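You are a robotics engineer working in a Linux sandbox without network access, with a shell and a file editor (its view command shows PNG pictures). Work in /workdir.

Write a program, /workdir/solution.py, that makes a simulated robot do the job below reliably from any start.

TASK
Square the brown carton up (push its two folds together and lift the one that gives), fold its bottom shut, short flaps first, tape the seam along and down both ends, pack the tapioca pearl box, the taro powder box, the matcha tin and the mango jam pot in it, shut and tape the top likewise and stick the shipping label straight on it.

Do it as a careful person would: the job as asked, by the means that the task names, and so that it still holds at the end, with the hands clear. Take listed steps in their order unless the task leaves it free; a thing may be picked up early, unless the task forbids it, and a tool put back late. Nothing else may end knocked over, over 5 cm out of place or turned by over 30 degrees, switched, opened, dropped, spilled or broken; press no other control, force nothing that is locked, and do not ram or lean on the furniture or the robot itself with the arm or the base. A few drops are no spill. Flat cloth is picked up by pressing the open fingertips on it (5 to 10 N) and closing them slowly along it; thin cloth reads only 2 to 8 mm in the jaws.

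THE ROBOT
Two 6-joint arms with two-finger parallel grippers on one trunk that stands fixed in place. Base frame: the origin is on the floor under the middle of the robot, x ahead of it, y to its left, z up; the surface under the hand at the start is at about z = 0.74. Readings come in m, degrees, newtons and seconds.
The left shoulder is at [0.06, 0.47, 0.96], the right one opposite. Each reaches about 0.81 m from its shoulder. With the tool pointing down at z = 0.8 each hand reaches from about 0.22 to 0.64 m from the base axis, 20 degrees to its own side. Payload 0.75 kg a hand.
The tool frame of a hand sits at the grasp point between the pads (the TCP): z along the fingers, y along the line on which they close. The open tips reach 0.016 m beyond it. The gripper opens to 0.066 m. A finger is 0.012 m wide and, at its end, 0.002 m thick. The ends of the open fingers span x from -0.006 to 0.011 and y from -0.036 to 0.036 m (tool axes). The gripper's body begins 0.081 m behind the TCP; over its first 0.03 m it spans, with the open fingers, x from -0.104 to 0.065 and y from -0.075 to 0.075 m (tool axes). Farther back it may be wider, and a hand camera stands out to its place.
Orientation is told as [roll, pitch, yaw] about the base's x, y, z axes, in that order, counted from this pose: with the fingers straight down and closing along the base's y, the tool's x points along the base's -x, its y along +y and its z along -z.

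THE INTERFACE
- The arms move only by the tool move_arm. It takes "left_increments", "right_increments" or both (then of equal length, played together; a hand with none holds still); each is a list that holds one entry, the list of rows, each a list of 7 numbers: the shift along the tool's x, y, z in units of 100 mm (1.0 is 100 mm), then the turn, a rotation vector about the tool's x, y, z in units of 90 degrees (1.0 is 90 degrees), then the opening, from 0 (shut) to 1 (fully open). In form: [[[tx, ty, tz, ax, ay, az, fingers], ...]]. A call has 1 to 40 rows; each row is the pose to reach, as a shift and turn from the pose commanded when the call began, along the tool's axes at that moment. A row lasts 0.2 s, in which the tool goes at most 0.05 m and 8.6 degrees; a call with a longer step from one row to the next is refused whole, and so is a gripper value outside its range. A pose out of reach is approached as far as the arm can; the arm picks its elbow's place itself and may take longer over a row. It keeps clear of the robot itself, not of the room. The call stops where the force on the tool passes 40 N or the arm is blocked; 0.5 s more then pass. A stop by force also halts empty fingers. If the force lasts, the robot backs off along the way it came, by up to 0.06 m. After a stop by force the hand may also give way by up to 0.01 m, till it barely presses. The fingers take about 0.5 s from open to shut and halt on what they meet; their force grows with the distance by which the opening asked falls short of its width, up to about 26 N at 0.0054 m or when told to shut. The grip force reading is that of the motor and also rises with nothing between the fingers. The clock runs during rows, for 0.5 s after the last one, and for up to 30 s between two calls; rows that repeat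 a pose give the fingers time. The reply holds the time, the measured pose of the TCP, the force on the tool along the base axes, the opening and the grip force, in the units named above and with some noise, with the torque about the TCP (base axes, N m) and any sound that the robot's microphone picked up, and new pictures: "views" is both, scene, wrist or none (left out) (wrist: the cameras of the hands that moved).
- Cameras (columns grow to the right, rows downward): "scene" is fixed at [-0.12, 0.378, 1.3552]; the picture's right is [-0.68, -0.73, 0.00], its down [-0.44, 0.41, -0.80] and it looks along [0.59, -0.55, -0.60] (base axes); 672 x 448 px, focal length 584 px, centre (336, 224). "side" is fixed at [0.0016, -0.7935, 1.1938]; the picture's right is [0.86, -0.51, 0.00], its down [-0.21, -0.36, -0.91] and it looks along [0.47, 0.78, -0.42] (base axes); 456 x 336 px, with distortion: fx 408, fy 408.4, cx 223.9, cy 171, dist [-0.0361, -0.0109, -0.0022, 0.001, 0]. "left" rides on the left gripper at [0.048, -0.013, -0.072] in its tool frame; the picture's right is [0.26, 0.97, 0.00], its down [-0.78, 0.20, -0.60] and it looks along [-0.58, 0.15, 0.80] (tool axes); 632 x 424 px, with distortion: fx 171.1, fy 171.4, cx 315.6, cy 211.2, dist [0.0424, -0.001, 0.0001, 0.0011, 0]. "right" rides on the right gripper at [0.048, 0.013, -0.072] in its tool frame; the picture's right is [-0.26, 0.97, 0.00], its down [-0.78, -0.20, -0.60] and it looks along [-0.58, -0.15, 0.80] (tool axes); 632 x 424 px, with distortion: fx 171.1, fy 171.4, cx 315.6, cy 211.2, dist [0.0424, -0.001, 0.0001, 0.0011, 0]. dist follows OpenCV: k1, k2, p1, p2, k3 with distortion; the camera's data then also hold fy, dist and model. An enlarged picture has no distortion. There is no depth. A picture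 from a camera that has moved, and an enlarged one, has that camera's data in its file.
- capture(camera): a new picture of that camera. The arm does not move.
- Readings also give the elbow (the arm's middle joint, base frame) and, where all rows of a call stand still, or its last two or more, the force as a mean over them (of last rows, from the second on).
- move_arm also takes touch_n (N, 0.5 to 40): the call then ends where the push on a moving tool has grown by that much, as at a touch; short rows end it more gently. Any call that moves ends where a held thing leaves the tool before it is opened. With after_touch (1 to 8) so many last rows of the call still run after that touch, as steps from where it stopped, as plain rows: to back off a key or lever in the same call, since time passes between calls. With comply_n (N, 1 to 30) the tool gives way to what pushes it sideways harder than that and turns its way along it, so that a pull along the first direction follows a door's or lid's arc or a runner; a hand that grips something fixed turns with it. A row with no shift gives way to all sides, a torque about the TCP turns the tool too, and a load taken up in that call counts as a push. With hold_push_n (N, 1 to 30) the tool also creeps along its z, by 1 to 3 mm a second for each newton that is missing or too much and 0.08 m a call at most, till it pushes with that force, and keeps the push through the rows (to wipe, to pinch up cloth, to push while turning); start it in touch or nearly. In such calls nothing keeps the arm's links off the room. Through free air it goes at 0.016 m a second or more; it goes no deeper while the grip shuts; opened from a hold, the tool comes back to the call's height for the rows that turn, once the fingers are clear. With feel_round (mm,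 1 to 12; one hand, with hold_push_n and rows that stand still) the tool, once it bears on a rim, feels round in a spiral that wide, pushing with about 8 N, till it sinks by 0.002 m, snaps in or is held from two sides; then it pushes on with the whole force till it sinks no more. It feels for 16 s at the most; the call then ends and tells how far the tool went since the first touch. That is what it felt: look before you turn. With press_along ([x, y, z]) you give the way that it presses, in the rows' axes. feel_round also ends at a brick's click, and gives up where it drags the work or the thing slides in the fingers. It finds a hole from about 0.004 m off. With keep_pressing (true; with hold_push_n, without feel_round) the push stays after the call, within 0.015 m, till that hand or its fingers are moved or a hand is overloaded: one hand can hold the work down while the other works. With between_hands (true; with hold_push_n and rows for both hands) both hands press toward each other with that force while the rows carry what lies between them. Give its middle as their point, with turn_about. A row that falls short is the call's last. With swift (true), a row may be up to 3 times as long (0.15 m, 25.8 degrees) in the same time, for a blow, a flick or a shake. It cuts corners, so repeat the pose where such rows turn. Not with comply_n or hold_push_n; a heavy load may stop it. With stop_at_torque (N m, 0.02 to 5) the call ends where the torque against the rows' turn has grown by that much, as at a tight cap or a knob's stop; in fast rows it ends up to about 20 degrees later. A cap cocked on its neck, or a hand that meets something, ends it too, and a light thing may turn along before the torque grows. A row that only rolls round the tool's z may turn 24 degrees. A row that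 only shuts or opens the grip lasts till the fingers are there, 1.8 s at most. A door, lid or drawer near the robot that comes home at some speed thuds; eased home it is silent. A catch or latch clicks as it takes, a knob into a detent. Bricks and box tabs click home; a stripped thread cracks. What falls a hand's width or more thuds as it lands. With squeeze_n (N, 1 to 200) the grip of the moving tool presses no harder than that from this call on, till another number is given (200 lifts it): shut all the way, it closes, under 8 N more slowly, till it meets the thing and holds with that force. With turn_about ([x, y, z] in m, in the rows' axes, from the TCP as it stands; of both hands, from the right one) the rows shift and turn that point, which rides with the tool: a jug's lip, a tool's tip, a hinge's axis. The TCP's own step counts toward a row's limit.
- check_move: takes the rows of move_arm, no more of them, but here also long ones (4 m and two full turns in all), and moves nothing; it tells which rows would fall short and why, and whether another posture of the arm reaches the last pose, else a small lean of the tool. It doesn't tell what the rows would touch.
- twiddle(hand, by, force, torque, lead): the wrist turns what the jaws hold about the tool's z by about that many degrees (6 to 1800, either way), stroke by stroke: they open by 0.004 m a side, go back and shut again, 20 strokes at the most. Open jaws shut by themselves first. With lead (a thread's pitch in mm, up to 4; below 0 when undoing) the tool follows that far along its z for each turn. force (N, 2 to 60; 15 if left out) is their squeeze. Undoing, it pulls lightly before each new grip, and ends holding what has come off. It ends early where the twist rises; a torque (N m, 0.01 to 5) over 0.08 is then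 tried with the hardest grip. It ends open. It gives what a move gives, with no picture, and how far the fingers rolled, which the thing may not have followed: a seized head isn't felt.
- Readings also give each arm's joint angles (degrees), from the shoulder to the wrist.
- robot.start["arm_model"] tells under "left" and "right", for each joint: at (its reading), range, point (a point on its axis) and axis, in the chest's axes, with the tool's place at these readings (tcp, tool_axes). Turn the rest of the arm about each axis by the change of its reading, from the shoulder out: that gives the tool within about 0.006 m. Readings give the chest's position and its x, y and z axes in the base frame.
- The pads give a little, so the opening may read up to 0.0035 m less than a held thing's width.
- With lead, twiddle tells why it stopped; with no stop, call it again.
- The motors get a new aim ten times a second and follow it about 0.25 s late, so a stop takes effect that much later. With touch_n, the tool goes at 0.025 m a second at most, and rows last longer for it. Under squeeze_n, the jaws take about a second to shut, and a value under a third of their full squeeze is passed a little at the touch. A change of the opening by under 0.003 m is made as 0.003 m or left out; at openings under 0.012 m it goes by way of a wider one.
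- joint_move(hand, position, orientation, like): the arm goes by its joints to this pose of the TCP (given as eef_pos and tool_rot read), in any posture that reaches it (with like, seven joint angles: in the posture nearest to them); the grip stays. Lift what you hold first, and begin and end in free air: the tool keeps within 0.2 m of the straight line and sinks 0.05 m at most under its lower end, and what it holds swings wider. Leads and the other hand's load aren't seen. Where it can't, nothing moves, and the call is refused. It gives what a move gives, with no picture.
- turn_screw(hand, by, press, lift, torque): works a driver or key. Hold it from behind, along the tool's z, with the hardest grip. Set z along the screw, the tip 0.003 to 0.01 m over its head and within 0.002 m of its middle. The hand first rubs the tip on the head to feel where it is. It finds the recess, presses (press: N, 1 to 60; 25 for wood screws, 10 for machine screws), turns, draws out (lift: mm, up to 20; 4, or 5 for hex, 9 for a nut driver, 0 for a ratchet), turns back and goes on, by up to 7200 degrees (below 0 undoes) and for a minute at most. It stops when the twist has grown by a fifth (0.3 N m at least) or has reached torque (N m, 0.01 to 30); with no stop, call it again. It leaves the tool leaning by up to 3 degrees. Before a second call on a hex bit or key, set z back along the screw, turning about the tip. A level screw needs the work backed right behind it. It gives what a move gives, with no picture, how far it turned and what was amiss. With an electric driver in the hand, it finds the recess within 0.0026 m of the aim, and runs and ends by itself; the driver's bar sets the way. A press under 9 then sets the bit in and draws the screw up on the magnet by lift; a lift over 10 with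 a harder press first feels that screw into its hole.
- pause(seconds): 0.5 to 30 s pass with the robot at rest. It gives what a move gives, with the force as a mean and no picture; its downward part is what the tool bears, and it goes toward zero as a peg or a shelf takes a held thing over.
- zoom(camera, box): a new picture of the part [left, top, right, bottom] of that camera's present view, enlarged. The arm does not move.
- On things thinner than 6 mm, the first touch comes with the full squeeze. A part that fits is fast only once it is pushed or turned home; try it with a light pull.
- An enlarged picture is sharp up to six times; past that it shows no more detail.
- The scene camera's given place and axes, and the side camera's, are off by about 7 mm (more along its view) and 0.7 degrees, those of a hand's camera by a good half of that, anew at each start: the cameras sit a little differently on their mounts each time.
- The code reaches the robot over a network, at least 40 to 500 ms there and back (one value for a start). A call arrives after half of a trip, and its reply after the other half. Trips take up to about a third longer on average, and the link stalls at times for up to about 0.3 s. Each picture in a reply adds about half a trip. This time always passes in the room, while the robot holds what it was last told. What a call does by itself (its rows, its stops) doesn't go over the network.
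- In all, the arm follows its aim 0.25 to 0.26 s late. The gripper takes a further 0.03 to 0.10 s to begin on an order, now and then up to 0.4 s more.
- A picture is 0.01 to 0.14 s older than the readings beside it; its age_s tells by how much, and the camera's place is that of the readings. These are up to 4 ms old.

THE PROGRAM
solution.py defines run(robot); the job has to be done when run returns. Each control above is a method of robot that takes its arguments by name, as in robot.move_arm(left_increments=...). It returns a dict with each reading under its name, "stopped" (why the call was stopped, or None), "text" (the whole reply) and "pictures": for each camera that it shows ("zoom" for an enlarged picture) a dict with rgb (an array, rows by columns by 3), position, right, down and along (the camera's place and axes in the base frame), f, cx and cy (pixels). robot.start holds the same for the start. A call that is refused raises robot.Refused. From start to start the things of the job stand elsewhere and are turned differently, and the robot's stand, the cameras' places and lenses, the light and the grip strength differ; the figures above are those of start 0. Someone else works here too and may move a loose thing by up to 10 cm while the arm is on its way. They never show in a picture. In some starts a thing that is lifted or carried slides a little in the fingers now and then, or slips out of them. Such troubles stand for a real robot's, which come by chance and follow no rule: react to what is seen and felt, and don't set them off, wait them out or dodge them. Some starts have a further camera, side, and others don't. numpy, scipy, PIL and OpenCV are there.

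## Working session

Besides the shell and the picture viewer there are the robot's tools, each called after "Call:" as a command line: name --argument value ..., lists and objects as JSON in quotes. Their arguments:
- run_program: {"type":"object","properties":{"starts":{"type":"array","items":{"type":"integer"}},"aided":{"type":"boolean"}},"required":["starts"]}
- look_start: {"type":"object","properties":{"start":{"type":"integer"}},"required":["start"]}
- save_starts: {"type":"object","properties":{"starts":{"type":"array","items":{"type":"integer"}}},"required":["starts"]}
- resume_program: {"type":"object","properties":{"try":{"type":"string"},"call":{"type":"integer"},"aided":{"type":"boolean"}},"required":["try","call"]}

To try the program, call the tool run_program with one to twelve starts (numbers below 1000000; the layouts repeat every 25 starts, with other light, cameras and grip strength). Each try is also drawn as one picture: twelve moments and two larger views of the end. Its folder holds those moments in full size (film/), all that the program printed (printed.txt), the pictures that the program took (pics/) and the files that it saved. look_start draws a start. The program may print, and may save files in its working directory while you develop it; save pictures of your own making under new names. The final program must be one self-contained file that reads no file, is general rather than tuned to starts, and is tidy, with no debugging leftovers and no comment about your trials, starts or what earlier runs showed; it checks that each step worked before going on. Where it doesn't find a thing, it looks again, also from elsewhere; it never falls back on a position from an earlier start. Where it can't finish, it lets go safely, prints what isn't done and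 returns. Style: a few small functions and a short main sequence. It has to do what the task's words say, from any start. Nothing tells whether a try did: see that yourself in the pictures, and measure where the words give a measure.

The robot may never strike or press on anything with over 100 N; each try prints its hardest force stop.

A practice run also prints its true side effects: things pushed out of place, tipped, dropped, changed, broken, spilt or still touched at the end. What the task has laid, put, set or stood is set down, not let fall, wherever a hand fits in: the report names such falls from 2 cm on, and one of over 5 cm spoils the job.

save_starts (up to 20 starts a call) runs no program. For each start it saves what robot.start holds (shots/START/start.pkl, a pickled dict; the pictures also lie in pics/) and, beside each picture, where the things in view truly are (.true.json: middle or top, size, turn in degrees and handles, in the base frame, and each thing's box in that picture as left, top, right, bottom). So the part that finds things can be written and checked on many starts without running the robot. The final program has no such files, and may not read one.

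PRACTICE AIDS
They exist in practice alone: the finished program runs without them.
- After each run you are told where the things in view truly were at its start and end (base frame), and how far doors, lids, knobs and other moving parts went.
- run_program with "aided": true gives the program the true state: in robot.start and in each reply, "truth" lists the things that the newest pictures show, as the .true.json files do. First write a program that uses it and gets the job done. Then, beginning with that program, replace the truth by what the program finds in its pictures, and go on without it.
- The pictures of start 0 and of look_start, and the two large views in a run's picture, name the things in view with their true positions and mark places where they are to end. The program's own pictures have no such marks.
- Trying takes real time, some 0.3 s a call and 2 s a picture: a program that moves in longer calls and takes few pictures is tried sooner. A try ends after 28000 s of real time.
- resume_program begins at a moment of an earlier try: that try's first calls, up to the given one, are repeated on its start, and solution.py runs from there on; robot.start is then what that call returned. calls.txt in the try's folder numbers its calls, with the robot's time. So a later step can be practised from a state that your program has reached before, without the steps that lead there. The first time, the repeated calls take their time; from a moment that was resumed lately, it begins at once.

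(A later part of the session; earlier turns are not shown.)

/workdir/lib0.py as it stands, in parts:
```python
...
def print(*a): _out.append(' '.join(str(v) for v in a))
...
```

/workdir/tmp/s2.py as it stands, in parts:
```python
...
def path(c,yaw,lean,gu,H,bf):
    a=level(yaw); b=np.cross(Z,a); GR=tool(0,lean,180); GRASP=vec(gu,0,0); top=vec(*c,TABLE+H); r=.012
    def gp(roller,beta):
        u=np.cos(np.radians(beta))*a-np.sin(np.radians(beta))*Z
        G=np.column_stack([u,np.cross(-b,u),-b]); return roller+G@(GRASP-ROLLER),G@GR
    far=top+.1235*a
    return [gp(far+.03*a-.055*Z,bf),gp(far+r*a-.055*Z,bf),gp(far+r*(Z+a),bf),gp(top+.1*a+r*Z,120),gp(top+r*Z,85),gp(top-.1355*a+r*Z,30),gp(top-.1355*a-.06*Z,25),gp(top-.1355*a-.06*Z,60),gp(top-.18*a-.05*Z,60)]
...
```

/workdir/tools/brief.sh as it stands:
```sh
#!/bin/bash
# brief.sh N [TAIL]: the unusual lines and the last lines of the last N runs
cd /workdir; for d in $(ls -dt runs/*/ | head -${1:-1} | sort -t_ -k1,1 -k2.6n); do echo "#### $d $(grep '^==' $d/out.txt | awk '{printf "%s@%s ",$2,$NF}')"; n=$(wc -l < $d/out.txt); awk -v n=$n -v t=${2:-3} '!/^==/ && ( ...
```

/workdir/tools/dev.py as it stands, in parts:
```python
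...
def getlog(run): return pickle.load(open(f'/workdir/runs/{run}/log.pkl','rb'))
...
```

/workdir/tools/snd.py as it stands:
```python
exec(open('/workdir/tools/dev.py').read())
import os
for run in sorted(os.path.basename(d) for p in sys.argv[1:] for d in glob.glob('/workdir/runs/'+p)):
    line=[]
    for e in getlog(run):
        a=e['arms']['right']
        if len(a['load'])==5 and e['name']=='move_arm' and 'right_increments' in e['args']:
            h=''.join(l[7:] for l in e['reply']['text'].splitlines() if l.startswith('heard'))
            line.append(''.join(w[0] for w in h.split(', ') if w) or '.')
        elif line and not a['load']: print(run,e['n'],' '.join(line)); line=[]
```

```bash
cd /workdir; tools/brief.sh 6 1; python3 tools/snd.py '106_*'
```

```text
#### runs/106_start102/ 0@0 1@48 2@58 3@107 4@121 5@164 6@194 7@268 8@276 9@302 10@315 11@321 12@358 13@396 14@434 15@472 16@519 17@740 18@758 end@794 
[267] TEXT heard: snap
[563] STOP stopped in row 10 (right hand): the held thing left the tool; the commanded pose is now the measured one < attempt seal attempt take_gun move
[563] RETRY an arm was stopped
[590] RETRY the tape gun is not to be seen
[616] RETRY the tape gun is not to be seen
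[619] RETRY the tape gun is not to be seen
[739] TEXT heard: snap
#### runs/106_start104/ 0@0 1@48 2@74 3@123 4@137 5@170 6@200 7@271 8@279 9@305 10@318 11@324 12@361 13@463 14@501 15@540 16@587 17@655 18@673 end@709 
[270] TEXT heard: snap
[376] STOP stopped in row 6 (left hand): the held thing left the tool; the commanded pose is now the measured one < fetch shift put travel move
[376] RETRY an arm was stopped
[652] TEXT heard: rip, snap, rip
[654] TEXT heard: snap
#### runs/106_start106/ 0@0 1@48 2@58 3@107 4@121 5@154 6@184 7@252 8@260 9@286 10@299 11@305 12@342 13@379 14@417 15@455 16@502 17@570 18@588 end@624 
[251] TEXT heard: snap
[567] TEXT heard: rip, snap, rip
[569] TEXT heard: snap
#### runs/106_start113/ 0@0 1@48 2@58 3@107 4@121 5@154 6@184 7@255 8@263 9@289 10@302 11@308 12@412 13@513 14@550 15@589 16@636 17@737 18@755 end@792 
[254] TEXT heard: snap
[343] RETRY the tapioca pearl box is not where it was
[426] STOP stopped in row 4 (left hand): the held thing left the tool; the commanded pose is now the measured one < fetch shift pick go move
[426] RETRY an arm was stopped
[683] STOP stopped in row 5 (right hand): the held thing left the tool; the commanded pose is now the measured one < seal attempt take_gun travel move
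[683] TEXT heard: thud
[683] RETRY an arm was stopped
[736] TEXT heard: snap
#### runs/106_start114/ 0@0 1@48 2@58 3@118 4@132 5@165 6@195 7@267 8@275 9@301 10@314 11@320 12@357 13@394 14@432 15@470 16@517 17@585 18@603 end@639 
[266] TEXT heard: snap
[582] TEXT heard: rip, snap, rip
[584] TEXT heard: snap
#### runs/106_start121/ 0@0 1@48 2@58 3@107 4@121 5@154 6@184 7@258 8@266 9@292 10@305 11@311 12@348 13@385 14@422 15@460 16@507 17@575 18@593 end@629 
[257] TEXT heard: snap
[572] TEXT heard: rip, snap, rip
[574] TEXT heard: snap
106_start102 272 . . . . r r r . rrrr rrrrrr . . r . r . s . . .
106_start102 564 .
106_start102 744 . . . . r r . r rrrr rrrrr . . r . r . s . . .
106_start104 275 . . . . r r . r rrrr rrrrrr . . r . r . s . . .
106_start104 659 . . . . r r . r rrrr rrrrr . . r . rsr . s . . .
106_start106 256 . . . . r r . r rrrr rrrrr . . r . r . s . . .
106_start106 574 . . . . r r . r rrrr rrrr . . r . rsr . s . . .
106_start113 259 . . . . r r . r rrrr rrrr . . r . r . s . . .
106_start113 684 . t
106_start113 741 . . . . r r . r rrrrr rrrr . . r . r . s . . .
106_start114 271 . . . . r r r r rrrr rrrr . . r . r . s . . .
106_start114 589 . . . . r r r . rrrr rrrr . r . . rsr . s . . .
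106_start121 262 . . . . r r . r rrrrr rrrrr . . r . r . s . . .
106_start121 579 . . . . r r . r rrrr rrrrr . . r . rsr . s . . .
```

View /workdir/runs/106_start113/film.png

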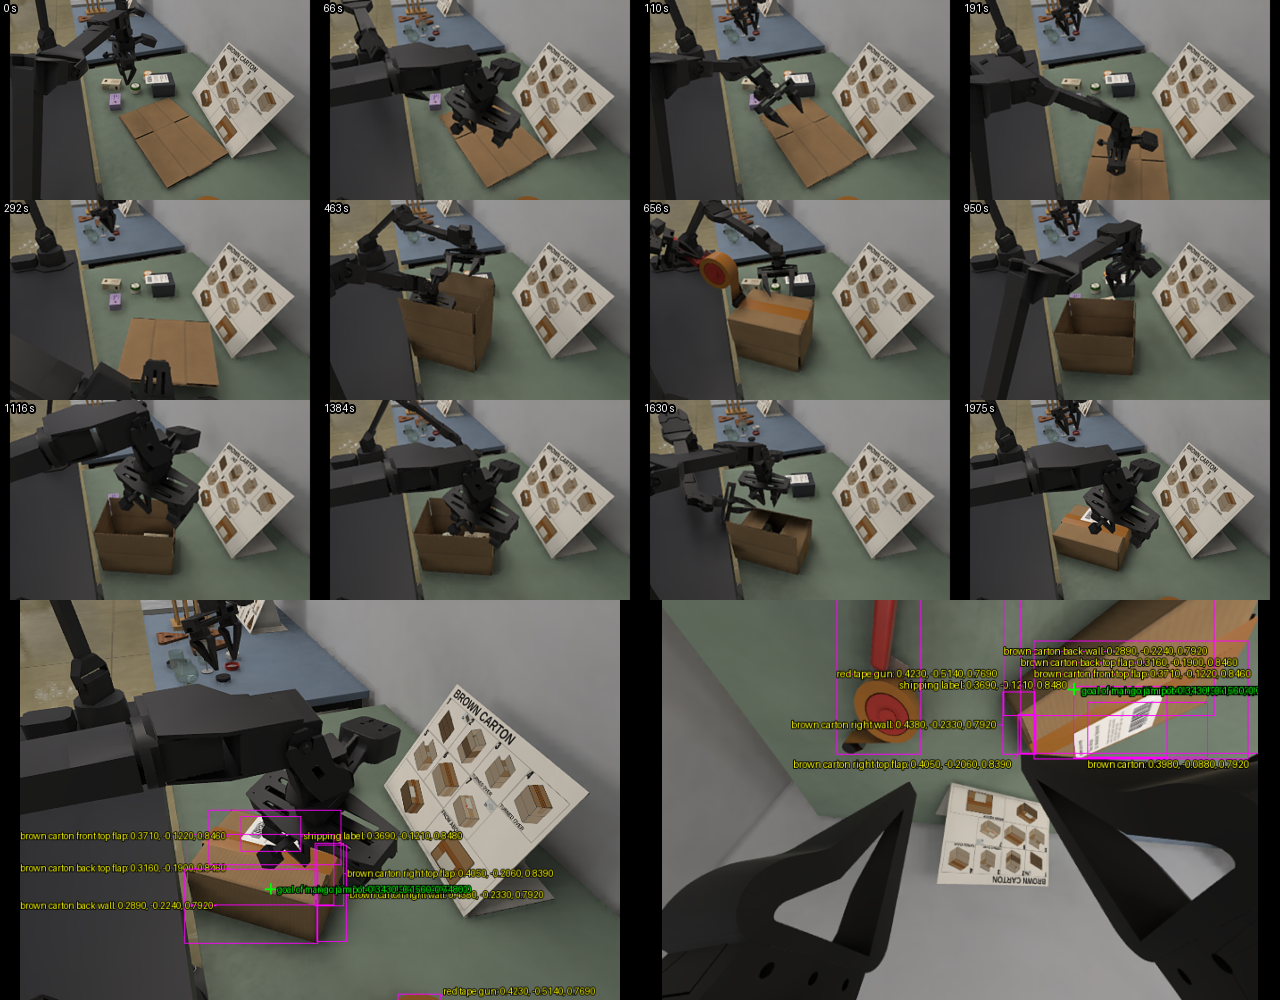

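```bash
cd /workdir && sed -n '/== 16/,/== 17/p' runs/106_start113/out.txt | cut -c1-180; echo; sed -n '/== 16/,/== 17/p' runs/106_start102/out.txt | cut -c1-180; cat src/e_flaps.py; cat tools/trace.py
```

```text
== 16 seal at call 636
[642] carton 334 -168 -38 92 sh 0.96 e 0 1 -1 ltf=76 rtf=76 
[670] astride 0.1
[674] carton 334 -169 -38 90 sh 0.98 e -1 -1 0  
[677] tape g 372 -647 -1 sh 0.69 e 3 -2 0  
[682] grasp [ -3.8   0.1  -0.    0.2 -12.5  -1.6] share 0.65
[683] STOP stopped in row 5 (right hand): the held thing left the tool; the commanded pose is now the measured one < seal attempt take_gun travel move
[683] TEXT heard: thud
[683] RETRY an arm was stopped
[700] tape g 439 -750 41 sh 0.71 e 0 -2 0  
[707] tape g 373 -648 0 sh 0.82 e 1 0 0  
[710] tape g 376 -649 0 sh 0.70 e 3 -1 0  
[715] grasp [ -3.7   0.2   0.1  -0.3 -12.2  -1.2] share 0.51
[718] grasp [  0.8   1.6  -3.6   0.3 -13.3  -0.8] share 0.61
[736] TEXT heard: snap
== 17 return_gun at call 737

== 16 seal at call 519
[525] carton 336 -167 -38 91 sh 0.93 e 7 1 -1 ltf=76 rtf=76 
[553] astride 2.2
[557] carton 334 -170 -36 89 sh 0.95 e 6 0 0  
[560] tape g 376 -646 0 sh 0.71 e 6 0 0  
[563] STOP stopped in row 10 (right hand): the held thing left the tool; the commanded pose is now the measured one < attempt seal attempt take_gun move
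[563] RETRY an arm was stopped
[590] tape g 376 -646 0 sh 0.36 e 21 91 -31  TOUR
[590] RETRY the tape gun is not to be seen
[616] tape g 376 -646 0 sh 0.34 e 21 91 -31  TOUR
[616] RETRY the tape gun is not to be seen
[619] RETRY the tape gun is not to be seen
[678] carton 335 -171 -36 89 sh 0.87 e 6 0 0 btf=53 ftf=53 
[696] astride 2.5
[700] carton 335 -170 -36 89 sh 0.94 e 6 0 0  
[703] tape g 361 -735 31 sh 0.75 e 5 2 0  
[710] tape g 370 -645 -1 sh 0.78 e 6 2 -1  
[713] tape g 370 -646 0 sh 0.70 e 6 1 0  
[718] grasp [ -2.5   0.3  -0.9  -0.2 -13.6  -0.8] share 0.69
[721] grasp [ -0.2   1.   -3.5   0.3 -14.   -0.6] share 0.49
[739] TEXT heard: snap
== 17 return_gun at call 740


# ---------------------------------------------------------------- the carton's flaps

def fold_short_flap(rig, rim, end, depth):
    """Pinch the flap and turn it, which can't skew the carton; then crease it with one finger."""
    arm, upright = rig.right, tool(90, 29)
    hinge = vec(end * LENGTH / 2, 0.03, -CARD)

    def bend(angle):
        return turn(Y, -end * angle)

    def pinch(angle, reach=0.056):
        return rim.pose(hinge + bend(angle) @ vec(end * CARD / 2, 0, reach), bend(angle) @ upright)

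    def press(angle, lean=0, width=0.048):
        tips = hinge + bend(angle) @ vec(end * CARD, 0, 0.056) - bend(lean) @ X * end * width / 2
        return rim.pose(tips, bend(lean) @ upright, width / OPEN)

    rig.travel(arm, *pinch(0, 0.11)[:2], 1)
    rig.move({arm: [pinch(0)]}, step=0.012)
    if end in rig.bent:
        rig.go(arm, grip=0)
    else:
        pinch_flaps(rig, arm)
    for angles in ((8, 16, 24), (32, 40, 48, 56)):
        rig.move({arm: [pinch(angle) for angle in angles]}, step=0.015)
        rig.note('trail', round(arm.trail() * 1e3, 1))
        if arm.trail() > 0.016:
            raise Failed('a short flap is caught')
        rig.bent.add(end)
    arm.push = rim.axes @ bend(60) @ X * -end * 4
    rig.move({arm: [pinch(57)] + [press(56 + 18 * t ** 0.7, 56 * (1 - t), 0.01 + 0.038 * min(1, 1.3 * t))
                                  for t in np.arange(1, 13) / 12]})
    arm.push = -5 * Z
    rig.move({arm: [press(angle) for angle in np.linspace(84, depth, 7)]}, step=0.012)
    rig.call('pause', seconds=12)
    arm.push = 0 * Z
    rig.move({arm: [press(angle) for angle in np.linspace(depth - 14, 62, 5)]})
    rig.go(arm, arm.aim[0] + 0.1 * Z)


def fold_short_flaps(rig, rim, depth):
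    """The left hand bears on the edge of a long flap, so that the carton stays where it is. It draws that flap
    a little outward, out of the short flaps' way."""
    pos, rot, _ = rim.pose(vec(0, 0.064, FLAP + 0.0065), tool(-80, 85))
    rig.travel(rig.left, pos + 0.03 * Z, rot, 1)
    rig.go(rig.left, pos, step=0.01)
    rig.left.push = -14 * Z
    rig.move({rig.left: [(pos, None, None), (pos + rim.axes @ Y * 0.006, None, None)]})
    for end in (-1, 1):
        fold_short_flap(rig, rim, end, depth)
    rig.left.push = 0 * Z
    rig.go(rig.left, pos + 0.03 * Z)


def on_flap(side, angle, gap=CARD, reach=0.06):
    """A point on the outside of the left (1) or right (-1) long flap."""
    return side * WIDTH / 2 * Y + turn(X, side * angle) @ vec(0, side * gap, reach)


def pinch_long(rim, angle, reach=0.054):
    return rim.pose(on_flap(1, angle, CARD / 2, reach) - 0.085 * X, turn(X, angle) @ tool(0, 50, 180))


def hold_short_flaps(rig, rim):
    """Short flaps that stand a little high jam the long ones. So the right fingers spread between them and bear
    down, while the left hand turns its long flap over them."""
    left, right = rig.arms

    def wedge(height, grip):
        return rim.pose(vec(0, -0.001, height), tool(90, 12), grip)

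    rig.travel(left, *pinch_long(rim, 0, FLAP + 0.02)[:2], 1)
    rig.move({left: [pinch_long(rim, 0)]}, step=0.012)
    pinch_flaps(rig, left)
    rig.travel(right, *wedge(0.11, 0.5))
    rig.move({right: [wedge(0.012, 0.5)]}, step=0.015)
    rig.go(right, grip=1)
    rig.move({right: [wedge(-0.017, 1)]}, step=0.008)
    rig.move({left: [pinch_long(rim, angle) for angle in range(12, 53, 10)]}, step=0.012)
    rig.go(right, grip=0.5)
    rig.move({right: [wedge(0.11, 0.5)]})


def fold_long_flaps(rig, rim, pinched):
    """The left hand may have its flap pinched. It ends astride the seam, holding both flaps shut."""
    left, right = rig.arms

    def on_right(*point):
        return rim.pose(on_flap(-1, *point) - 0.01 * X, tool(90, 25), 1)

    def astride(angle, gap=CARD, height=0.0):
        rot = tool(-40, 40)
        return rim.pose(on_flap(1, angle, gap) + vec(-0.055, 0, height) - OPEN / 2 * rot[:, 1], rot, 1)

    rig.travel(right, *on_right(0, 0.03))
    rig.move({right: [on_right(0)]}, step=0.008)
    for angle, other in ((20, 52), (40, 52), (55, 45), (75, 35), (88, 30)):
        right.push = rim.axes @ turn(X, -angle) @ Y * (7.5 if pinched else angle / 12)
        left.push = -right.push * (X + Y) * pinched
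        rig.move({left: [pinch_long(rim, other) if pinched else (None, None, None)], right: [on_right(angle)]},
                 step=0.008)
    left.push, right.push = 0 * Z, -14 * Z
    rig.move({left: [(None, None, None)], right: [on_right(90)]})
    rig.release([left], 0.6, 0.07)
    rig.travel(left, *astride(30, 0.02, 0.05))
    rig.move({left: [astride(30, 0.02)]}, step=0.012)
    for angle in (40, 55, 70, 80, 90):
        left.push = rim.axes @ turn(X, angle) @ Y * -6
        rig.move({left: [astride(angle)]}, step=0.01)
    right.push = 0 * Z
    height = bear_down(rig, left, 18) + TABLE - rim.centre[2] - CARD
    rig.note('astride', round(height * 1e3, 1))
    if abs(height) > 0.012:
        raise Failed('the long flaps are not shut')
    rig.move({right: [on_right(90, 0.05, 0.01)]})
# trace.py RUN first last : pose errors of each move
exec(open('/workdir/tools/dev.py').read())
for e in getlog(sys.argv[1]):
    if int(sys.argv[2])<=e['n']<=int(sys.argv[3]) and e['name']=='move_arm':
        for s in('left','right'):
            if s+'_increments' in e['args']:
                a=e['arms'][s]; p,R=chain(s,a['q']+a['offset'])[2:]; p=p+a['base']/1000; tip=p+TIP*R[:,2]
                print(e['n'],s[0],'tip',np.round((tip-TABLE*Z)*1e3).astype(int),'err',np.round((p-a['aim'][0])*1e3).astype(int),np.round(np.degrees(rotvec(R@a['aim'][1].T))).astype(int),'push',np.round(a['push']).astype(int),'F',np.round(a['force']).astype(int),'w %.1f'%(a['width']*1e3))
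```

```bash
cd /workdir && cat > tmp/fa.py <<'E'
import sys; sys.path.insert(0,'tools')
from dev import *
T={}; last=None
for e in getlog(sys.argv[1]):
    for t in e['reply'].get('truth') or []: T[t['name']]=t
    if int(sys.argv[2])<=e['n']<=int(sys.argv[3]) and e['reply'].get('truth'):
        s=[T['brown carton '+k]['now'] for k in('front top flap','back top flap','left top flap','right top flap')]
        if s!=last: print(e['n'],e['name'],s,[x[0] for x in e['site'][-4:]],T['red tape gun']['centre'],T['red tape gun']['yaw'],T['red tape gun'].get('tilt'))
        last=s
E
python3 tmp/fa.py 106_start113 660 792; python3 tools/trace.py 106_start113 716 737;  python3 tools/trace.py 106_start121 553 575
```

```text
660 move_arm [28.6, 90.3, 90.0, 90.0] ['attempt', 'seal', 'fold_long_flaps', 'move'] [0.457, -0.629, 0.769] -1.0 0
661 move_arm [26.6, 90.3, 90.0, 90.0] ['seal', 'fold_long_flaps', 'release', 'move'] [0.457, -0.629, 0.769] -1.0 0
665 move_arm [43.8, 90.3, 90.0, 90.0] ['attempt', 'seal', 'fold_long_flaps', 'move'] [0.457, -0.629, 0.769] -1.0 0
666 move_arm [56.1, 90.3, 90.0, 90.0] ['attempt', 'seal', 'fold_long_flaps', 'move'] [0.457, -0.629, 0.769] -1.0 0
667 move_arm [72.8, 90.3, 90.0, 90.0] ['attempt', 'seal', 'fold_long_flaps', 'move'] [0.457, -0.629, 0.769] -1.0 0
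668 move_arm [83.3, 90.3, 90.0, 90.0] ['attempt', 'seal', 'fold_long_flaps', 'move'] [0.457, -0.629, 0.769] -1.0 0
669 move_arm [90.3, 90.3, 90.0, 90.0] ['attempt', 'seal', 'fold_long_flaps', 'move'] [0.457, -0.629, 0.769] -1.0 0
683 move_arm [90.0, 90.0, 89.7, 89.7] ['attempt', 'take_gun', 'travel', 'move'] [0.457, -0.63, 0.879] 0.0 13
684 move_arm [89.6, 89.7, 89.7, 89.7] ['attempt', 'back_off', 'go', 'move'] [0.457, -0.63, 0.879] 0.0 13
685 move_arm [88.9, 89.1, 89.7, 89.7] ['attempt', 'back_off', 'go', 'move'] [0.457, -0.63, 0.879] 0.0 13
686 move_arm [88.6, 88.8, 89.7, 89.7] ['attempt', 'back_off', 'go', 'move'] [0.457, -0.63, 0.879] 0.0 13
687 joint_move [88.3, 88.5, 89.6, 89.6] ['look_round', 'tour', 'travel', 'anchor'] [0.457, -0.63, 0.879] 0.0 13
688 move_arm [87.0, 87.4, 89.6, 89.6] ['look_round', 'tour', 'travel', 'move'] [0.457, -0.63, 0.879] 0.0 13
689 pause [86.8, 87.2, 89.6, 89.6] ['attempt', 'look_round', 'tour', 'look'] [0.457, -0.63, 0.879] 0.0 13
690 capture [86.7, 87.1, 89.6, 89.6] ['attempt', 'look_round', 'tour', 'look'] [0.457, -0.63, 0.879] 0.0 13
691 move_arm [85.9, 86.4, 89.5, 89.5] ['look_round', 'tour', 'travel', 'move'] [0.457, -0.63, 0.879] 0.0 13
692 pause [85.7, 86.2, 89.5, 89.5] ['attempt', 'look_round', 'tour', 'look'] [0.457, -0.63, 0.879] 0.0 13
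694 move_arm [85.1, 85.7, 89.5, 89.5] ['look_round', 'tour', 'travel', 'move'] [0.457, -0.63, 0.879] 0.0 13
695 pause [85.0, 85.6, 89.5, 89.5] ['attempt', 'look_round', 'tour', 'look'] [0.457, -0.63, 0.879] 0.0 13
696 capture [84.9, 85.5, 89.5, 89.5] ['attempt', 'look_round', 'tour', 'look'] [0.457, -0.63, 0.879] 0.0 13
697 move_arm [84.5, 85.1, 89.4, 89.5] ['tour', 'park', 'travel', 'move'] [0.457, -0.63, 0.879] 0.0 13
698 move_arm [84.0, 84.7, 89.4, 89.5] ['slide_gun', 'grasp_gun', 'travel', 'move'] [0.494, -0.678, 0.769] 41.0 0
699 pause [84.0, 84.6, 89.4, 89.5] ['slide_gun', 'grasp_gun', 'confirm', 'look'] [0.494, -0.678, 0.769] 41.0 0
700 capture [83.9, 84.6, 89.4, 89.5] ['slide_gun', 'grasp_gun', 'confirm', 'look'] [0.494, -0.678, 0.769] 41.0 0
701 move_arm [83.8, 84.5, 89.4, 89.5] ['take_gun', 'slide_gun', 'grasp_gun', 'move'] [0.494, -0.678, 0.769] 41.0 0
702 move_arm [83.5, 84.2, 89.4, 89.5] ['grasp_gun', 'shut_on', 'go', 'move'] [0.493, -0.677, 0.769] 41.0 0
703 move_arm [83.4, 84.2, 89.4, 89.5] ['attempt', 'take_gun', 'slide_gun', 'move'] [0.461, -0.631, 0.769] 0.0 0
704 move_arm [83.4, 84.1, 89.4, 89.5] ['slide_gun', 'leave_gun', 'release', 'move'] [0.461, -0.631, 0.769] 0.0 0
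705 move_arm [83.3, 84.0, 89.4, 89.5] ['slide_gun', 'leave_gun', 'release', 'move'] [0.461, -0.631, 0.769] 0.0 0
708 move_arm [83.1, 83.8, 89.4, 89.5] ['take_gun', 'grasp_gun', 'travel', 'move'] [0.461, -0.631, 0.769] 0.0 0
711 move_arm [83.0, 83.8, 89.4, 89.5] ['attempt', 'take_gun', 'grasp_gun', 'move'] [0.461, -0.631, 0.769] 0.0 0
712 move_arm [82.9, 83.7, 89.4, 89.5] ['grasp_gun', 'shut_on', 'go', 'move'] [0.461, -0.632, 0.769] 0.0 0
714 pause [82.9, 83.6, 89.4, 89.5] ['attempt', 'take_gun', 'see_grasp', 'look'] [0.461, -0.63, 0.878] 0.0 13
716 move_arm [82.7, 83.5, 89.4, 89.5] ['attempt', 'take_gun', 'travel', 'move'] [0.515, -0.313, 1.026] 140.0 91
717 pause [82.7, 83.5, 89.3, 89.5] ['<genexpr>', 'lay_tape', 'see_grasp', 'look'] [0.515, -0.313, 1.026] 140.0 91
719 move_arm [82.7, 83.4, 89.3, 89.5] ['lay_tape', 'far_wall', 'roll', 'move'] [0.551, -0.339, 0.923] 143.0 90
720 move_arm [82.6, 83.4, 89.3, 89.5] ['lay_tape', 'far_wall', 'roll', 'move'] [0.557, -0.344, 0.876] 143.0 89
721 move_arm [82.7, 83.4, 89.3, 89.5] ['lay_tape', 'far_wall', 'roll', 'move'] [0.546, -0.337, 0.872] 143.0 89
723 move_arm [82.5, 83.3, 89.3, 89.5] ['lay_tape', 'far_half', 'roll', 'move'] [0.513, -0.304, 0.967] 145.0 89
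724 move_arm [86.3, 86.5, 89.5, 89.5] ['lay_tape', 'far_half', 'roll', 'move'] [0.511, -0.304, 0.953] 144.0 89
725 move_arm [86.3, 86.6, 89.5, 89.5] ['lay_tape', 'far_half', 'roll', 'move'] [0.368, -0.199, 1.004] -26.0 90
726 move_arm [86.3, 86.7, 89.5, 89.5] ['lay_tape', 'near_half', 'hold_aside', 'move'] [0.368, -0.198, 1.004] -24.0 90
729 move_arm [86.4, 86.7, 89.5, 89.5] ['lay_tape', 'near_half', 'roll', 'move'] [0.17, -0.043, 0.982] -39.0 90
736 move_arm [86.4, 86.6, 89.5, 89.5] ['<genexpr>', 'lay_tape', 'roll', 'move'] [0.183, -0.052, 1.106] -39.0 89
774 move_arm [86.5, 86.6, 89.5, 89.5] ['attempt', 'stick_label', 'lay_label', 'move'] [0.423, -0.514, 0.769] -13.0 0
778 move_arm [86.6, 86.5, 89.5, 89.5] ['stick_label', 'lay_label', 'travel', 'move'] [0.423, -0.514, 0.769] -13.0 0
781 move_arm [86.6, 86.6, 89.5, 89.5] ['attempt', 'stick_label', 'lay_label', 'move'] [0.423, -0.514, 0.769] -13.0 0
716 r tip [ 515 -298  322] err [-1  1 -5] [0 1 0] push [0 0 0] F [-4  0 -6] w 21.8
719 r tip [ 562 -331  221] err [ 1 -2  0] [0 0 0] push [0 0 0] F [-5  0 -4] w 21.8
720 r tip [ 574 -343  170] err [ 0 -3 -1] [-1  0  0] push [0 0 0] F [-7  0 -4] w 21.8
721 r tip [ 564 -335  167] err [ 0 -4 -5] [0 0 0] push [-3  2  0] F [13 -4 -6] w 21.8
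722 r tip [ 563 -333  203] err [ 0 -2 -3] [0 1 0] push [-4  3  1] F [ 6 -2 -7] w 21.8
723 r tip [ 523 -295  265] err [-3  7 -4] [0 2 0] push [-2  1  1] F [ 8  0 -4] w 21.8
724 r tip [ 523 -296  250] err [-2  5 -2] [0 1 0] push [-2  1 -6] F [2 0 2] w 21.8
725 r tip [ 361 -177  299] err [-3  0  4] [ 1  0 -1] push [-1  1 -6] F [4 1 6] w 21.8
726 l tip [338 -46 149] err [ 3 -3 11] [-2  0  0] push [0 0 0] F [ 2 -4 -2] w 66.0
727 l tip [ 376 -120  125] err [ 2 -2 17] [-2 -1  0] push [0 0 0] F [-3  4  1] w 66.0
728 l tip [ 378 -118  112] err [5 0 5] [0 1 1] push [  0   0 -18] F [-1  3 14] w 66.0
729 r tip [145  -9 246] err [ 0  0 -1] [0 0 0] push [ 0  0 -5] F [ 2 -6  2] w 21.8
730 r tip [123   6 229] err [ 0 -2 -2] [0 0 0] push [ 0  0 -1] F [ 1 -5 -4] w 21.8
731 r tip [125   3 214] err [-8  2 -4] [0 0 0] push [0 0 0] F [-4  8 -5] w 21.8
732 r tip [130  -1 216] err [-5  0 -2] [0 0 0] push [ 4 -3  0] F [-7 11 -5] w 22.4
733 r tip [130  -2 216] err [-5 -1 -2] [0 0 0] push [ 4 -3  0] F [-7  9 -6] w 22.4
734 r tip [131  -3 183] err [-3 -2 -1] [0 0 0] push [ 4 -3 -1] F [-6  5 -2] w 22.4
735 r tip [125   7 240] err [-1  2 -4] [0 1 0] push [0 0 0] F [-1  2 -7] w 22.4
736 r tip [163 -23 390] err [-1  1 -3] [0 0 0] push [0 0 0] F [-2  2 -5] w 22.4
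737 l tip [ 375 -121  180] err [ 2 -2 13] [-1 -1  0] push [0 0 0] F [ 0 -1 -2] w 66.0
554 r tip [ 522 -288  324] err [-1  0 -3] [-1  1  0] push [0 0 0] F [-6 -1 -6] w 21.8
557 r tip [ 565 -324  221] err [-1 -2  0] [-1  0  0] push [0 0 0] F [-6  0 -4] w 21.8
558 r tip [ 578 -333  169] err [-2 -1 -3] [-1  0  0] push [0 0 0] F [-8  1 -5] w 21.8
559 r tip [ 568 -327  167] err [-1 -3 -5] [0 1 0] push [-3  2  0] F [13 -4 -6] w 21.8
560 r tip [ 567 -326  203] err [-2 -2 -4] [0 1 0] push [-4  3  1] F [ 5 -2 -7] w 22.2
561 r tip [ 527 -290  264] err [-4  6 -5] [0 2 0] push [-2  1  1] F [ 6  0 -5] w 21.8
562 r tip [ 526 -291  249] err [-3  4 -4] [-1  1  1] push [-2  1 -6] F [4 0 2] w 21.8
563 r tip [ 363 -172  294] err [-3  1 -1] [0 1 0] push [-1  1 -6] F [3 2 4] w 21.8
564 l tip [339 -36 135] err [ 2  1 -2] [0 0 0] push [0 0 0] F [ 3 -5 -3] w 65.5
565 l tip [ 379 -114  113] err [ 2 -2  5] [0 0 0] push [0 0 0] F [-4  3  4] w 65.5
566 l tip [ 381 -114  112] err [ 3 -1  4] [-1  0  0] push [  0   0 -18] F [-1  2 20] w 65.5
567 r tip [138  -8 241] err [-6  1 -6] [2 1 0] push [ 0  0 -5] F [ 1 -4 -1] w 21.8
568 r tip [121   6 227] err [-2 -1 -4] [ 0  1 -1] push [ 0  0 -1] F [ 1 -4 -3] w 21.8
569 r tip [126   1 213] err [-6  0 -4] [0 1 0] push [0 0 0] F [-4  6 -6] w 21.8
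570 r tip [134  -3 213] err [ 1 -1 -4] [0 0 0] push [ 4 -3  0] F [-5  8 -6] w 23.0
571 r tip [134  -3 214] err [ 1 -1 -3] [0 0 0] push [ 4 -3  0] F [-6  8 -6] w 23.0
572 r tip [134  -3 182] err [ 1 -2 -2] [0 0 0] push [ 4 -3 -1] F [-4  5 -2] w 23.0
573 r tip [126   6 239] err [ 1  1 -6] [-1  1  0] push [0 0 0] F [ 0  1 -6] w 22.6
574 r tip [164 -21 389] err [ 0  3 -4] [0 0 0] push [0 0 0] F [ 1  1 -6] w 22.6
575 l tip [ 380 -111  169] err [3 1 1] [ 0 -1  0] push [0 0 0] F [ 3 -3 -3] w 65.5
```

```bash
cd /workdir && cat src/d_square.py; python3 - <<'E'
import sys; sys.path.insert(0,'tools')
from dev import *
for e in getlog('106_start113'):
    if e['n'] in(671,682,683,684,687,688,700,716): print(e['n'],e['name'],e['reply']['left_eef_pos'] if 'left_eef_pos' in e['reply'] else '',e['reply'].get('left_wrist_force'),e['arms']['left']['sent'][0])
    if e['n']==683: print(e['reply']['text'][:600])
E
```

```text
# ---------------------------------------------------------------- squaring the carton

WORK = Place((0.34, -0.162, TABLE), -38)        # where both hands reach all of the carton
PACK = Place((0.35, -0.2, TABLE), -25)          # where the right hand reaches all of its inside
ROOMY = 0.04 * X                                # a skewed carton stands further out, clear of the robot
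PINCH = tool(22, 90, -90)                       # takes the upper flap of a lying carton


def rim_of(place, stance):
    """The frame of a standing carton at the height of its upper folds."""
    return place.shifted(0, 0, STANCES[stance][1] + HEIGHT / 2)


def slant(angle):
    """From the middle of a standing carton to the middle of its left wall, if its corners have this angle."""
    return level(angle) * (WIDTH + CARD) / 2


def pin_pose(flat, inward=0.0, height=0.005):
    """The left fingertips at the narrow ledge that the lowest flap shows. A lying carton's x points away."""
    return flat.pose(vec(inward - HEIGHT / 2 - FLAP, 0.045, height), tool(-15, 43, 72), 0)


def fold_pose(flat, angle, depth, height=0.0):
    """The lower right finger is so deep under the right fold, which has risen by this angle."""
    rot = tool(90, 45, 90)
    fold = -LENGTH / 2 * Y + CARD * Z + turn(X, -angle) @ vec(-0.015, -WIDTH - 0.001, -CARD)
    return flat.pose(fold + turn(X, -max(angle, 45)) @ Y * depth + height * Z + OPEN / 2 * rot[:, 1], rot, 1)


def upper_edge(angle):
    """The point at which the upper flap of a carton that lies on its side is taken."""
    return vec(-HEIGHT / 2 - FLAP, 0.06 - WIDTH * np.cos(np.radians(angle)), WIDTH * np.sin(np.radians(angle)) + 0.005)


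def opening_place(rig):
    """Where the left hand reaches the flat carton, clear of the robot, and the carton has room to rise."""
    outline = [(0.137, y, 0) for y in np.linspace(-0.29, 0.14, 12)] + [(x, 0.15, 0) for x in (0, 0.05, 0.1)]
    outline.append((-0.145, 0.045, 0))

    def merit(flat):
        q = rig.left.joints_for(*pin_pose(flat, -0.012, 0.001)[:2])
        return min(1, spare(rig, [flat.at(*point) for point in outline]) / 0.015, (margin(q - rig.left.offset) - 5) / 9,
                   rig.left.leeway(q, -9 * Z) / 0.02, (flat.at(-0.137, -0.29, 0)[0] - 0.17) / 0.03,
                   (flat.centre[0] - 0.37) / 0.08) - flat.at(-0.1, 0, 0)[1]

    return max((spot(n) for n in product(range(420, 481, 5), range(-230, -119, 10), range(-24, 1, 3))), key=merit)


def bear_down(rig, arm, force):
    """Press on what is just below. Gives the height at which the fingertips come to rest."""
    arm.push = -force * Z
    rig.move({arm: [(None, None, None)] * 2})
    return arm.tips()[2] - TABLE


def press_pose(flat, height=0.011, tilt=1.2):
    """Astride the lower layer's hinge, the flat carton rocks till both right fingertips bear on it."""
    return flat.pose(vec(-0.03, -LENGTH / 2, height), turn(X, tilt) @ tool(0), 1)


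def press_flat(rig, flat, tilt=1.2):
    rig.travel(rig.right, *press_pose(flat, 0.06, tilt))
    rig.move({rig.right: [press_pose(flat, tilt=tilt)]}, step=0.012)
    bear_down(rig, rig.right, 14)


def lift_off(rig, arm, height=0.05):
    arm.push = 0 * Z
    rig.move({arm: [(arm.aim[0] + up * Z, None, None) for up in (0.003, height)]})


def drag_flat(rig, goal):
    """Slide the flat carton under the right fingertips till it lies at the goal. Gives its place."""
    for tries, tilt in enumerate((1.2, 1.2, 2.5, 0, 1.8, 0.6)):
        flat = find_carton(rig, flat_model(rig.places['carton']), rig.arms)
        if flat.near(goal, 0.007 + 0.002 * tries, 3 + 0.5 * tries):
            return flat
        press_flat(rig, flat, tilt)
        start, end = (press_pose(place, tilt=tilt) for place in (flat, goal))
        way = end[0] - start[0]
        rig.right.push += 6 * way / max(0.02, np.linalg.norm(way))      # against the friction
        rig.move({rig.right: [start, end]}, step=0.008)
        lift_off(rig, rig.right)
        rig.places['carton'] = goal
    raise Failed('the flat carton does not slide')


def pin_flat(rig, flat):
    """While the right hand holds the carton, the left fingertips glide over the ledge as far as they can."""
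    left = rig.left
    rig.travel(left, *pin_pose(flat, -0.012, 0.07))
    press_flat(rig, flat.shifted(0.03, 0.04, 0), 0)
    rig.move({left: [pin_pose(flat, -0.012, 0.001)]}, step=0.008)
    table = bear_down(rig, left, 9)
    for height in table + vec(0.006, 0.0075, 0.0045, 0.006):
        left.push = 0 * Z
        rig.move({left: [pin_pose(flat, -0.012, 0.02), pin_pose(flat, -0.008, height + 0.003)]}, step=0.008)
        height += left.aim[0][2] - left.pose()[0][2]
        rig.move({left: [pin_pose(flat, -0.008, height), pin_pose(flat, 0.007, height)]}, step=0.002)
        for force in (3, 10):
            left.push = flat.axes @ vec(3, 0, -force)
            rig.move({left: [pin_pose(flat, 0.007, table + 0.002)] * 2})
        rig.note('in', (flat.axes.T @ (rig.left.tips() - flat.at(-HEIGHT / 2 - FLAP, 0.045, table)) * 1e3).round(1), round(table * 1e3, 1))
        if 0.0012 < left.tips()[2] - TABLE - table < 0.0055:
            left.push -= 4.5 * Z
            rig.go(left)
            return lift_off(rig, rig.right)
    raise Failed('the fingertips are not on the lowest flap')


def push_folds(rig, flat):
    """The left hand keeps the left fold in place; the right one pushes the other toward it and lifts it."""
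    left, right = rig.arms
    pin_flat(rig, flat)
    rig.travel(right, *fold_pose(flat, 0, -0.018, 0.05))
    rig.move({right: [fold_pose(flat, 0, -0.018, -0.0095)]}, step=0.012)
    skim = bear_down(rig, right, 5) - right.width / 2 * np.sqrt(0.5) + 0.001    # a finger on the table would jam
    right.push = flat.axes @ Y * 3
    rig.move({right: [fold_pose(flat, 0, -0.018, skim - 0.0095), fold_pose(flat, 2, 0.012, skim + 0.0055)]}, step=0.004)
    for angle in (10, 20, 30, 45, 60, 75, 90, 100, 110):
        right.push = flat.axes @ turn(X, -max(angle, 45)) @ Z * 3
        rig.move({right: [fold_pose(flat, angle, 0.018)]}, step=0.008)
        if angle <= 30 and right.trail() > 0.012 or angle == 30 and not agrees(rig, carton_model('lying', flat, angle)):
            raise Failed('the carton does not open')
    rig.call('pause', seconds=15)
    right.push = 0 * Z
    rig.move({right: [fold_pose(flat, angle, 0.018) for angle in range(100, 39, -10)]
              + [fold_pose(flat, 35, -0.03), fold_pose(flat, 35, -0.05, 0.05)]}, step=0.012)
    left.push = 0 * Z
    rig.move({left: [pin_pose(flat, 0.002, 0.018), pin_pose(flat, 0, 0.12)]})


def pinch_flaps(rig, *arms):
    rig.move({arm: [(None, None, 0)] for arm in arms})
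    if not all(0.0012 < arm.width < 0.008 for arm in arms):
        raise Failed('a flap is not in the fingers')


def stand_up(rig, lying, edge, depth, goal):
    """Pinch the upper flap of a lying carton and stand the carton up with that flap on top.

    edge: where to take the flap; depth: from there to the carton's far end; goal: that point's place at the
    end, with x pointing out of the carton.
    """
    arm, bite = rig.right, 0.04
    rig.travel(arm, *lying.pose(edge - 0.02 * PINCH[:, 2], turn(Y, 22) @ PINCH, 1))
    rig.move({arm: [lying.pose(edge + bite * X, PINCH)]}, step=0.012)
    pinch_flaps(rig, arm)
    depth -= bite
    path = []
    for angle in range(0, 91, 10):
        s, c = np.sin(np.radians(angle)), np.cos(np.radians(angle))
        tips = lying.at(*(edge + bite * X))
        tips += (vec(0.25 + edge[2], goal.centre[1], 0) - tips) * (1 - c)
        tips[2] = TABLE + depth * s + edge[2] * c + 0.02 + 0.05 * s
        path.append(Place(tips, lying.yaw).pose(0 * Z, turn(Y, angle) @ PINCH))
    above = goal.shifted(0, 0, depth + 0.07)
    path += [Place(tips, lying.yaw).toward(above, t).pose(0 * Z, turn(Y, 90) @ PINCH) for t in np.arange(1, 7) / 6]
    rig.move({arm: path}, step=0.015)
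    rig.go(arm, arm.aim[0] - 0.07 * Z, step=0.01)
    rig.release([arm], 0.6, 0.07)


def flap_poses(rim, angle):
    """The left and the right hand's pose on the long flaps."""
    return [rim.pose(side * (slant(angle) - 0.05 * X) + (FLAP - 0.035) * Z, tool(0, lean))
            for side, lean in ((1, 35), (-1, 22))]


def take_flaps(rig, rim, angle):
    for arm, (pos, rot, _) in zip(rig.arms, flap_poses(rim, angle)):
        rig.travel(arm, pos - 0.055 * rot[:, 2] / -rot[2, 2], rot, 1)
    carry(rig, rim, angle)
    pinch_flaps(rig, *rig.arms)


def carry(rig, rim, angle, torque=0):
    """Move the hands that are on the long flaps; the torque bends the walls."""
    apart = 2 * slant(angle) - 0.1 * X
    for arm, side in zip(rig.arms, (1, -1)):
        arm.push = side * rim.axes @ apart * torque / (0.2 * slant(angle)[1])
    rig.move({arm: [pose] for arm, pose in zip(rig.arms, flap_poses(rim, angle))}, step=0.012)


def overbend(rig, rim, angle):
    """The walls spring back, so bend them well past square, in the air; then set the carton down at its place."""
    goal = Place(WORK.at(0, 0, rim.centre[2] - TABLE), WORK.yaw)
    lifted = Place(goal.centre + ROOMY + 0.06 * Z, goal.yaw)
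    take_flaps(rig, rim, angle)
    carry(rig, rim.shifted(0, 0, 0.06), angle)
    carry(rig, lifted, angle)
    for to in np.linspace(angle, 137, 7)[1:]:
        carry(rig, lifted, to, 0.27 * min(1, (to - angle) / 50))
    rig.call('pause', seconds=15)
    for to in np.linspace(137, 89, 5)[1:]:
        carry(rig, lifted, to, 0.27 * (to - 89) / 48)
    for height in (0.03, 0.002):
        carry(rig, goal.shifted(0, 0, height), 89)
    rig.release(rig.arms, 0.5, 0.07)


def slide(rig, rim, goal):
    """Draw the open carton to the goal by its long flaps."""
    take_flaps(rig, rim, 90)
    for t in np.linspace(0, 1, 5):
        carry(rig, rim.toward(goal, t).shifted(0, 0, 0.002), 90)
    rig.release(rig.arms, 0.5, 0.07)


def clamp_poses(middle, tilt, gap=0.0, roll=0):
    """Both hands on the long walls. Tilted fingertips reach further, but slide on the card."""
    out = WIDTH / 2 + CARD + gap + 0.005 * np.sin(np.radians(tilt))
    return [middle.pose(side * out * Y, turn(Y, roll - 22 * side) @ tool(-90 * side, 90 - tilt), 1) for side in (1, -1)]


def clamp(rig, middle, tilt, force=0, **options):
    for arm, side in zip(rig.arms, (1, -1)):
        arm.push = middle.axes @ Y * -side * force
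    rig.move({arm: [pose] for arm, pose in zip(rig.arms, clamp_poses(middle, tilt, **options))}, step=0.012)


def tip_over(rig, rim):
    """Lay the carton, which stands bottom up, on its far end. Gives its place."""
    start = rim.shifted(-0.01, 0, -0.05)
    middle = Place((0.37, -0.17, start.centre[2]), -10)
    for arm, pose in zip(rig.arms, clamp_poses(start, 42, gap=0.025)):
        rig.travel(arm, *pose)
    clamp(rig, start, 42)
    for t in np.linspace(0, 1, 6):
        clamp(rig, start.toward(middle, t), 42 - 38 * t * t, force=8)
    for roll in range(0, 91, 15):
        a = np.radians(roll)
        place = middle.shifted(0.03 * roll / 90, 0, 0.14 * np.cos(a) + 0.1335 * np.sin(a) - 0.12)
        clamp(rig, place, 4, force=10, roll=roll)
    place = place.shifted(0, 0, -0.021)
    for force, gap in ((10, 0), (0, 0), (0, 0.03)):
        clamp(rig, place, 4, force, gap=gap, roll=90)
    rig.move({arm: [(arm.aim[0] + vec(0, 0.03 * side, 0.1), None, None)] for arm, side in zip(rig.arms, (1, -1))})
    return spot(place.numbers())
671 move_arm [0.2691, -0.116, 0.8612] [1.3, -0.5, 19.9] [ 0.263 -0.106  0.837]
682 capture  None [ 0.263 -0.106  0.837]
683 move_arm [0.2689, -0.1159, 0.8619] [-1.9, 3.2, 5.2] [ 0.263 -0.106  0.837]
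clock: 1695.3
left_eef_pos: [0.2689, -0.1159, 0.8619]
left_tool_rot: [3.7, -40.9, -82.9]
left_wrist_force: [-1.9, 3.2, 5.2]
left_ft_torque: [0.03, -0.04, 0.02]
left_width: 0.066
left_grasp_force: 0.0
left_joint angles: [68.5, 37.9, 0.0, 81.6, 16.3, 20.7, -26.2]
left_elbow: [0.1451, 0.2549, 1.1599]
right_eef_pos: [0.4649, -0.6021, 0.9265]
right_tool_rot: [19.9, 42.6, -138.6]
right_wrist_force: [-1.1, 0.4, 0.5]
right_ft_torque: [-0.12, 0.0, -0.12]
right_width: 0.0
right_grasp_force: 18.2
right_joint angles: [-32.0, 3.9, 0.0, 125.5, 67.6, 33.7, 61.1]
right_elbow: [0.1279, -0.5119, 1.255]
right jo
684 move_arm [0.2694, -0.1162, 0.8626] [-0.8, 3.4, 4.3] [ 0.27  -0.116  0.861]
687 joint_move [0.2695, -0.1166, 0.8636] [-1.7, 2.6, 5.0] [ 0.27  -0.116  0.861]
688 move_arm [0.2695, -0.1172, 0.865] [-0.6, 2.7, 4.9] [ 0.27  -0.116  0.861]
700 capture  None [ 0.27  -0.116  0.861]
716 move_arm [0.2698, -0.1182, 0.8693] [-0.2, 0.4, 3.8] [ 0.27  -0.116  0.861]
```

```bash
cd /workdir && sed -n 40,80p tools/data.py; python3 - <<'E'
import sys; sys.path.insert(0,'tools')
from dev import *
T={}
for e in getlog('106_start102'):
    for t in e['reply'].get('truth') or []: T[t['name']]=t
    if 560<=e['n']<=700 and e['name']=='capture': print(e['n'],e['args']['camera'],[x[0] for x in e['site'][-5:-1]],np.round(e['arms'][e['args']['camera']]['aim'][0],2),T['red tape gun']['centre'],T['red tape gun']['yaw'],T['red tape gun']['tilt'])
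E
```

```text
    for v in V: v.locate()
    return arms,V,T

_LOGS={}
def views_of(run):
    """{call number: (file, log entry)}"""
    if run not in _LOGS:
        L=getlog(run); fs=[f for f in sorted(glob.glob(f'/workdir/runs/{run}/pics/*.png'),key=lambda f:int(os.path.basename(f).split('_')[0])) if '/000_' not in f]
        caps=[e for e in L if e['name'] in('capture','zoom')]; n=min(len(fs),len(caps))
        _LOGS[run]={e['n']:(f,e) for f,e in zip(fs[len(fs)-n:],caps[len(caps)-n:])}
    return _LOGS[run]
def view_at(run,n):
    f,e=views_of(run)[n]; a=Arm.__new__(Arm); a.__dict__.update(e['arms'][e['args']['camera']]); return View(a,loadpic(f))
def truth_at(run,n):
    T={}
    for e in getlog(run):
        if e['n']<=n:
            for t in e['reply'].get('truth') or []: T[t['name'].replace('brown carton ','')]=t
    return T
560 right ['attempt', 'take_gun', 'grasp_gun', 'confirm'] [ 0.42 -0.65  0.86] [0.459, -0.629, 0.769] 0.0 0
570 right ['seal', 'attempt', 'look_round', 'tour'] [ 0.36 -0.42  1.06] [0.422, -0.676, 0.769] 31.0 0
573 right ['seal', 'attempt', 'look_round', 'tour'] [ 0.33 -0.55  1.  ] [0.422, -0.676, 0.769] 31.0 0
576 right ['seal', 'attempt', 'look_round', 'tour'] [ 0.51 -0.37  0.95] [0.422, -0.676, 0.769] 31.0 0
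580 right ['attempt', 'take_gun', 'grasp_gun', 'confirm'] [ 0.42 -0.65  0.86] [0.422, -0.676, 0.769] 31.0 0
583 right ['locate', 'find', 'find', 'tour'] [ 0.36 -0.42  1.06] [0.422, -0.676, 0.769] 31.0 0
586 right ['locate', 'find', 'find', 'tour'] [ 0.33 -0.55  1.  ] [0.422, -0.676, 0.769] 31.0 0
589 right ['locate', 'find', 'find', 'tour'] [ 0.51 -0.37  0.95] [0.422, -0.676, 0.769] 31.0 0
596 right ['seal', 'attempt', 'look_round', 'tour'] [ 0.36 -0.42  1.06] [0.422, -0.676, 0.769] 31.0 0
599 right ['seal', 'attempt', 'look_round', 'tour'] [ 0.33 -0.55  1.  ] [0.422, -0.676, 0.769] 31.0 0
602 right ['seal', 'attempt', 'look_round', 'tour'] [ 0.51 -0.37  0.95] [0.422, -0.676, 0.769] 31.0 0
606 right ['attempt', 'take_gun', 'grasp_gun', 'confirm'] [ 0.42 -0.65  0.86] [0.422, -0.676, 0.769] 31.0 0
609 right ['locate', 'find', 'find', 'tour'] [ 0.36 -0.42  1.06] [0.422, -0.676, 0.769] 31.0 0
612 right ['locate', 'find', 'find', 'tour'] [ 0.33 -0.55  1.  ] [0.422, -0.676, 0.769] 31.0 0
615 right ['locate', 'find', 'find', 'tour'] [ 0.51 -0.37  0.95] [0.422, -0.676, 0.769] 31.0 0
629 left ['steps', 'attempt', 'look_round', 'tour'] [0.36 0.24 1.06] [0.422, -0.676, 0.769] 31.0 0
632 left ['steps', 'attempt', 'look_round', 'tour'] [0.3 0.2 1. ] [0.422, -0.676, 0.769] 31.0 0
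636 left ['steps', 'attempt', 'look_round', 'tour'] [0.48 0.12 1.  ] [0.422, -0.676, 0.769] 31.0 0
639 left ['steps', 'attempt', 'look_round', 'tour'] [0.5  0.31 1.04] [0.422, -0.676, 0.769] 31.0 0
642 left ['steps', 'attempt', 'look_round', 'tour'] [0.44 0.01 0.93] [0.422, -0.676, 0.769] 31.0 0
645 left ['steps', 'attempt', 'look_round', 'tour'] [ 0.28 -0.1   1.  ] [0.422, -0.676, 0.769] 31.0 0
649 left ['steps', 'attempt', 'look_round', 'tour'] [ 0.27 -0.09  0.97] [0.422, -0.676, 0.769] 31.0 0
652 left ['steps', 'attempt', 'look_round', 'tour'] [ 0.28 -0.11  1.02] [0.422, -0.676, 0.769] 31.0 0
656 right ['steps', 'attempt', 'look_round', 'tour'] [ 0.36 -0.42  1.06] [0.422, -0.676, 0.769] 31.0 0
659 right ['steps', 'attempt', 'look_round', 'tour'] [ 0.33 -0.55  1.  ] [0.422, -0.676, 0.769] 31.0 0
662 right ['steps', 'attempt', 'look_round', 'tour'] [ 0.32 -0.12  0.95] [0.422, -0.676, 0.769] 31.0 0
665 right ['steps', 'attempt', 'look_round', 'tour'] [ 0.39 -0.23  0.94] [0.422, -0.676, 0.769] 31.0 0
668 right ['steps', 'attempt', 'look_round', 'tour'] [0.29 0.05 0.93] [0.422, -0.676, 0.769] 31.0 0
671 right ['steps', 'attempt', 'look_round', 'tour'] [ 0.51 -0.37  0.95] [0.422, -0.676, 0.769] 31.0 0
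676 left ['steps', 'attempt', 'seal', 'find_carton'] [0.36 0.24 1.06] [0.422, -0.676, 0.769] 31.0 0
678 right ['steps', 'attempt', 'seal', 'find_carton'] [ 0.36 -0.42  1.06] [0.422, -0.676, 0.769] 31.0 0
700 right ['steps', 'attempt', 'seal', 'find_carton'] [ 0.36 -0.42  1.06] [0.422, -0.676, 0.769] 31.0 0
```

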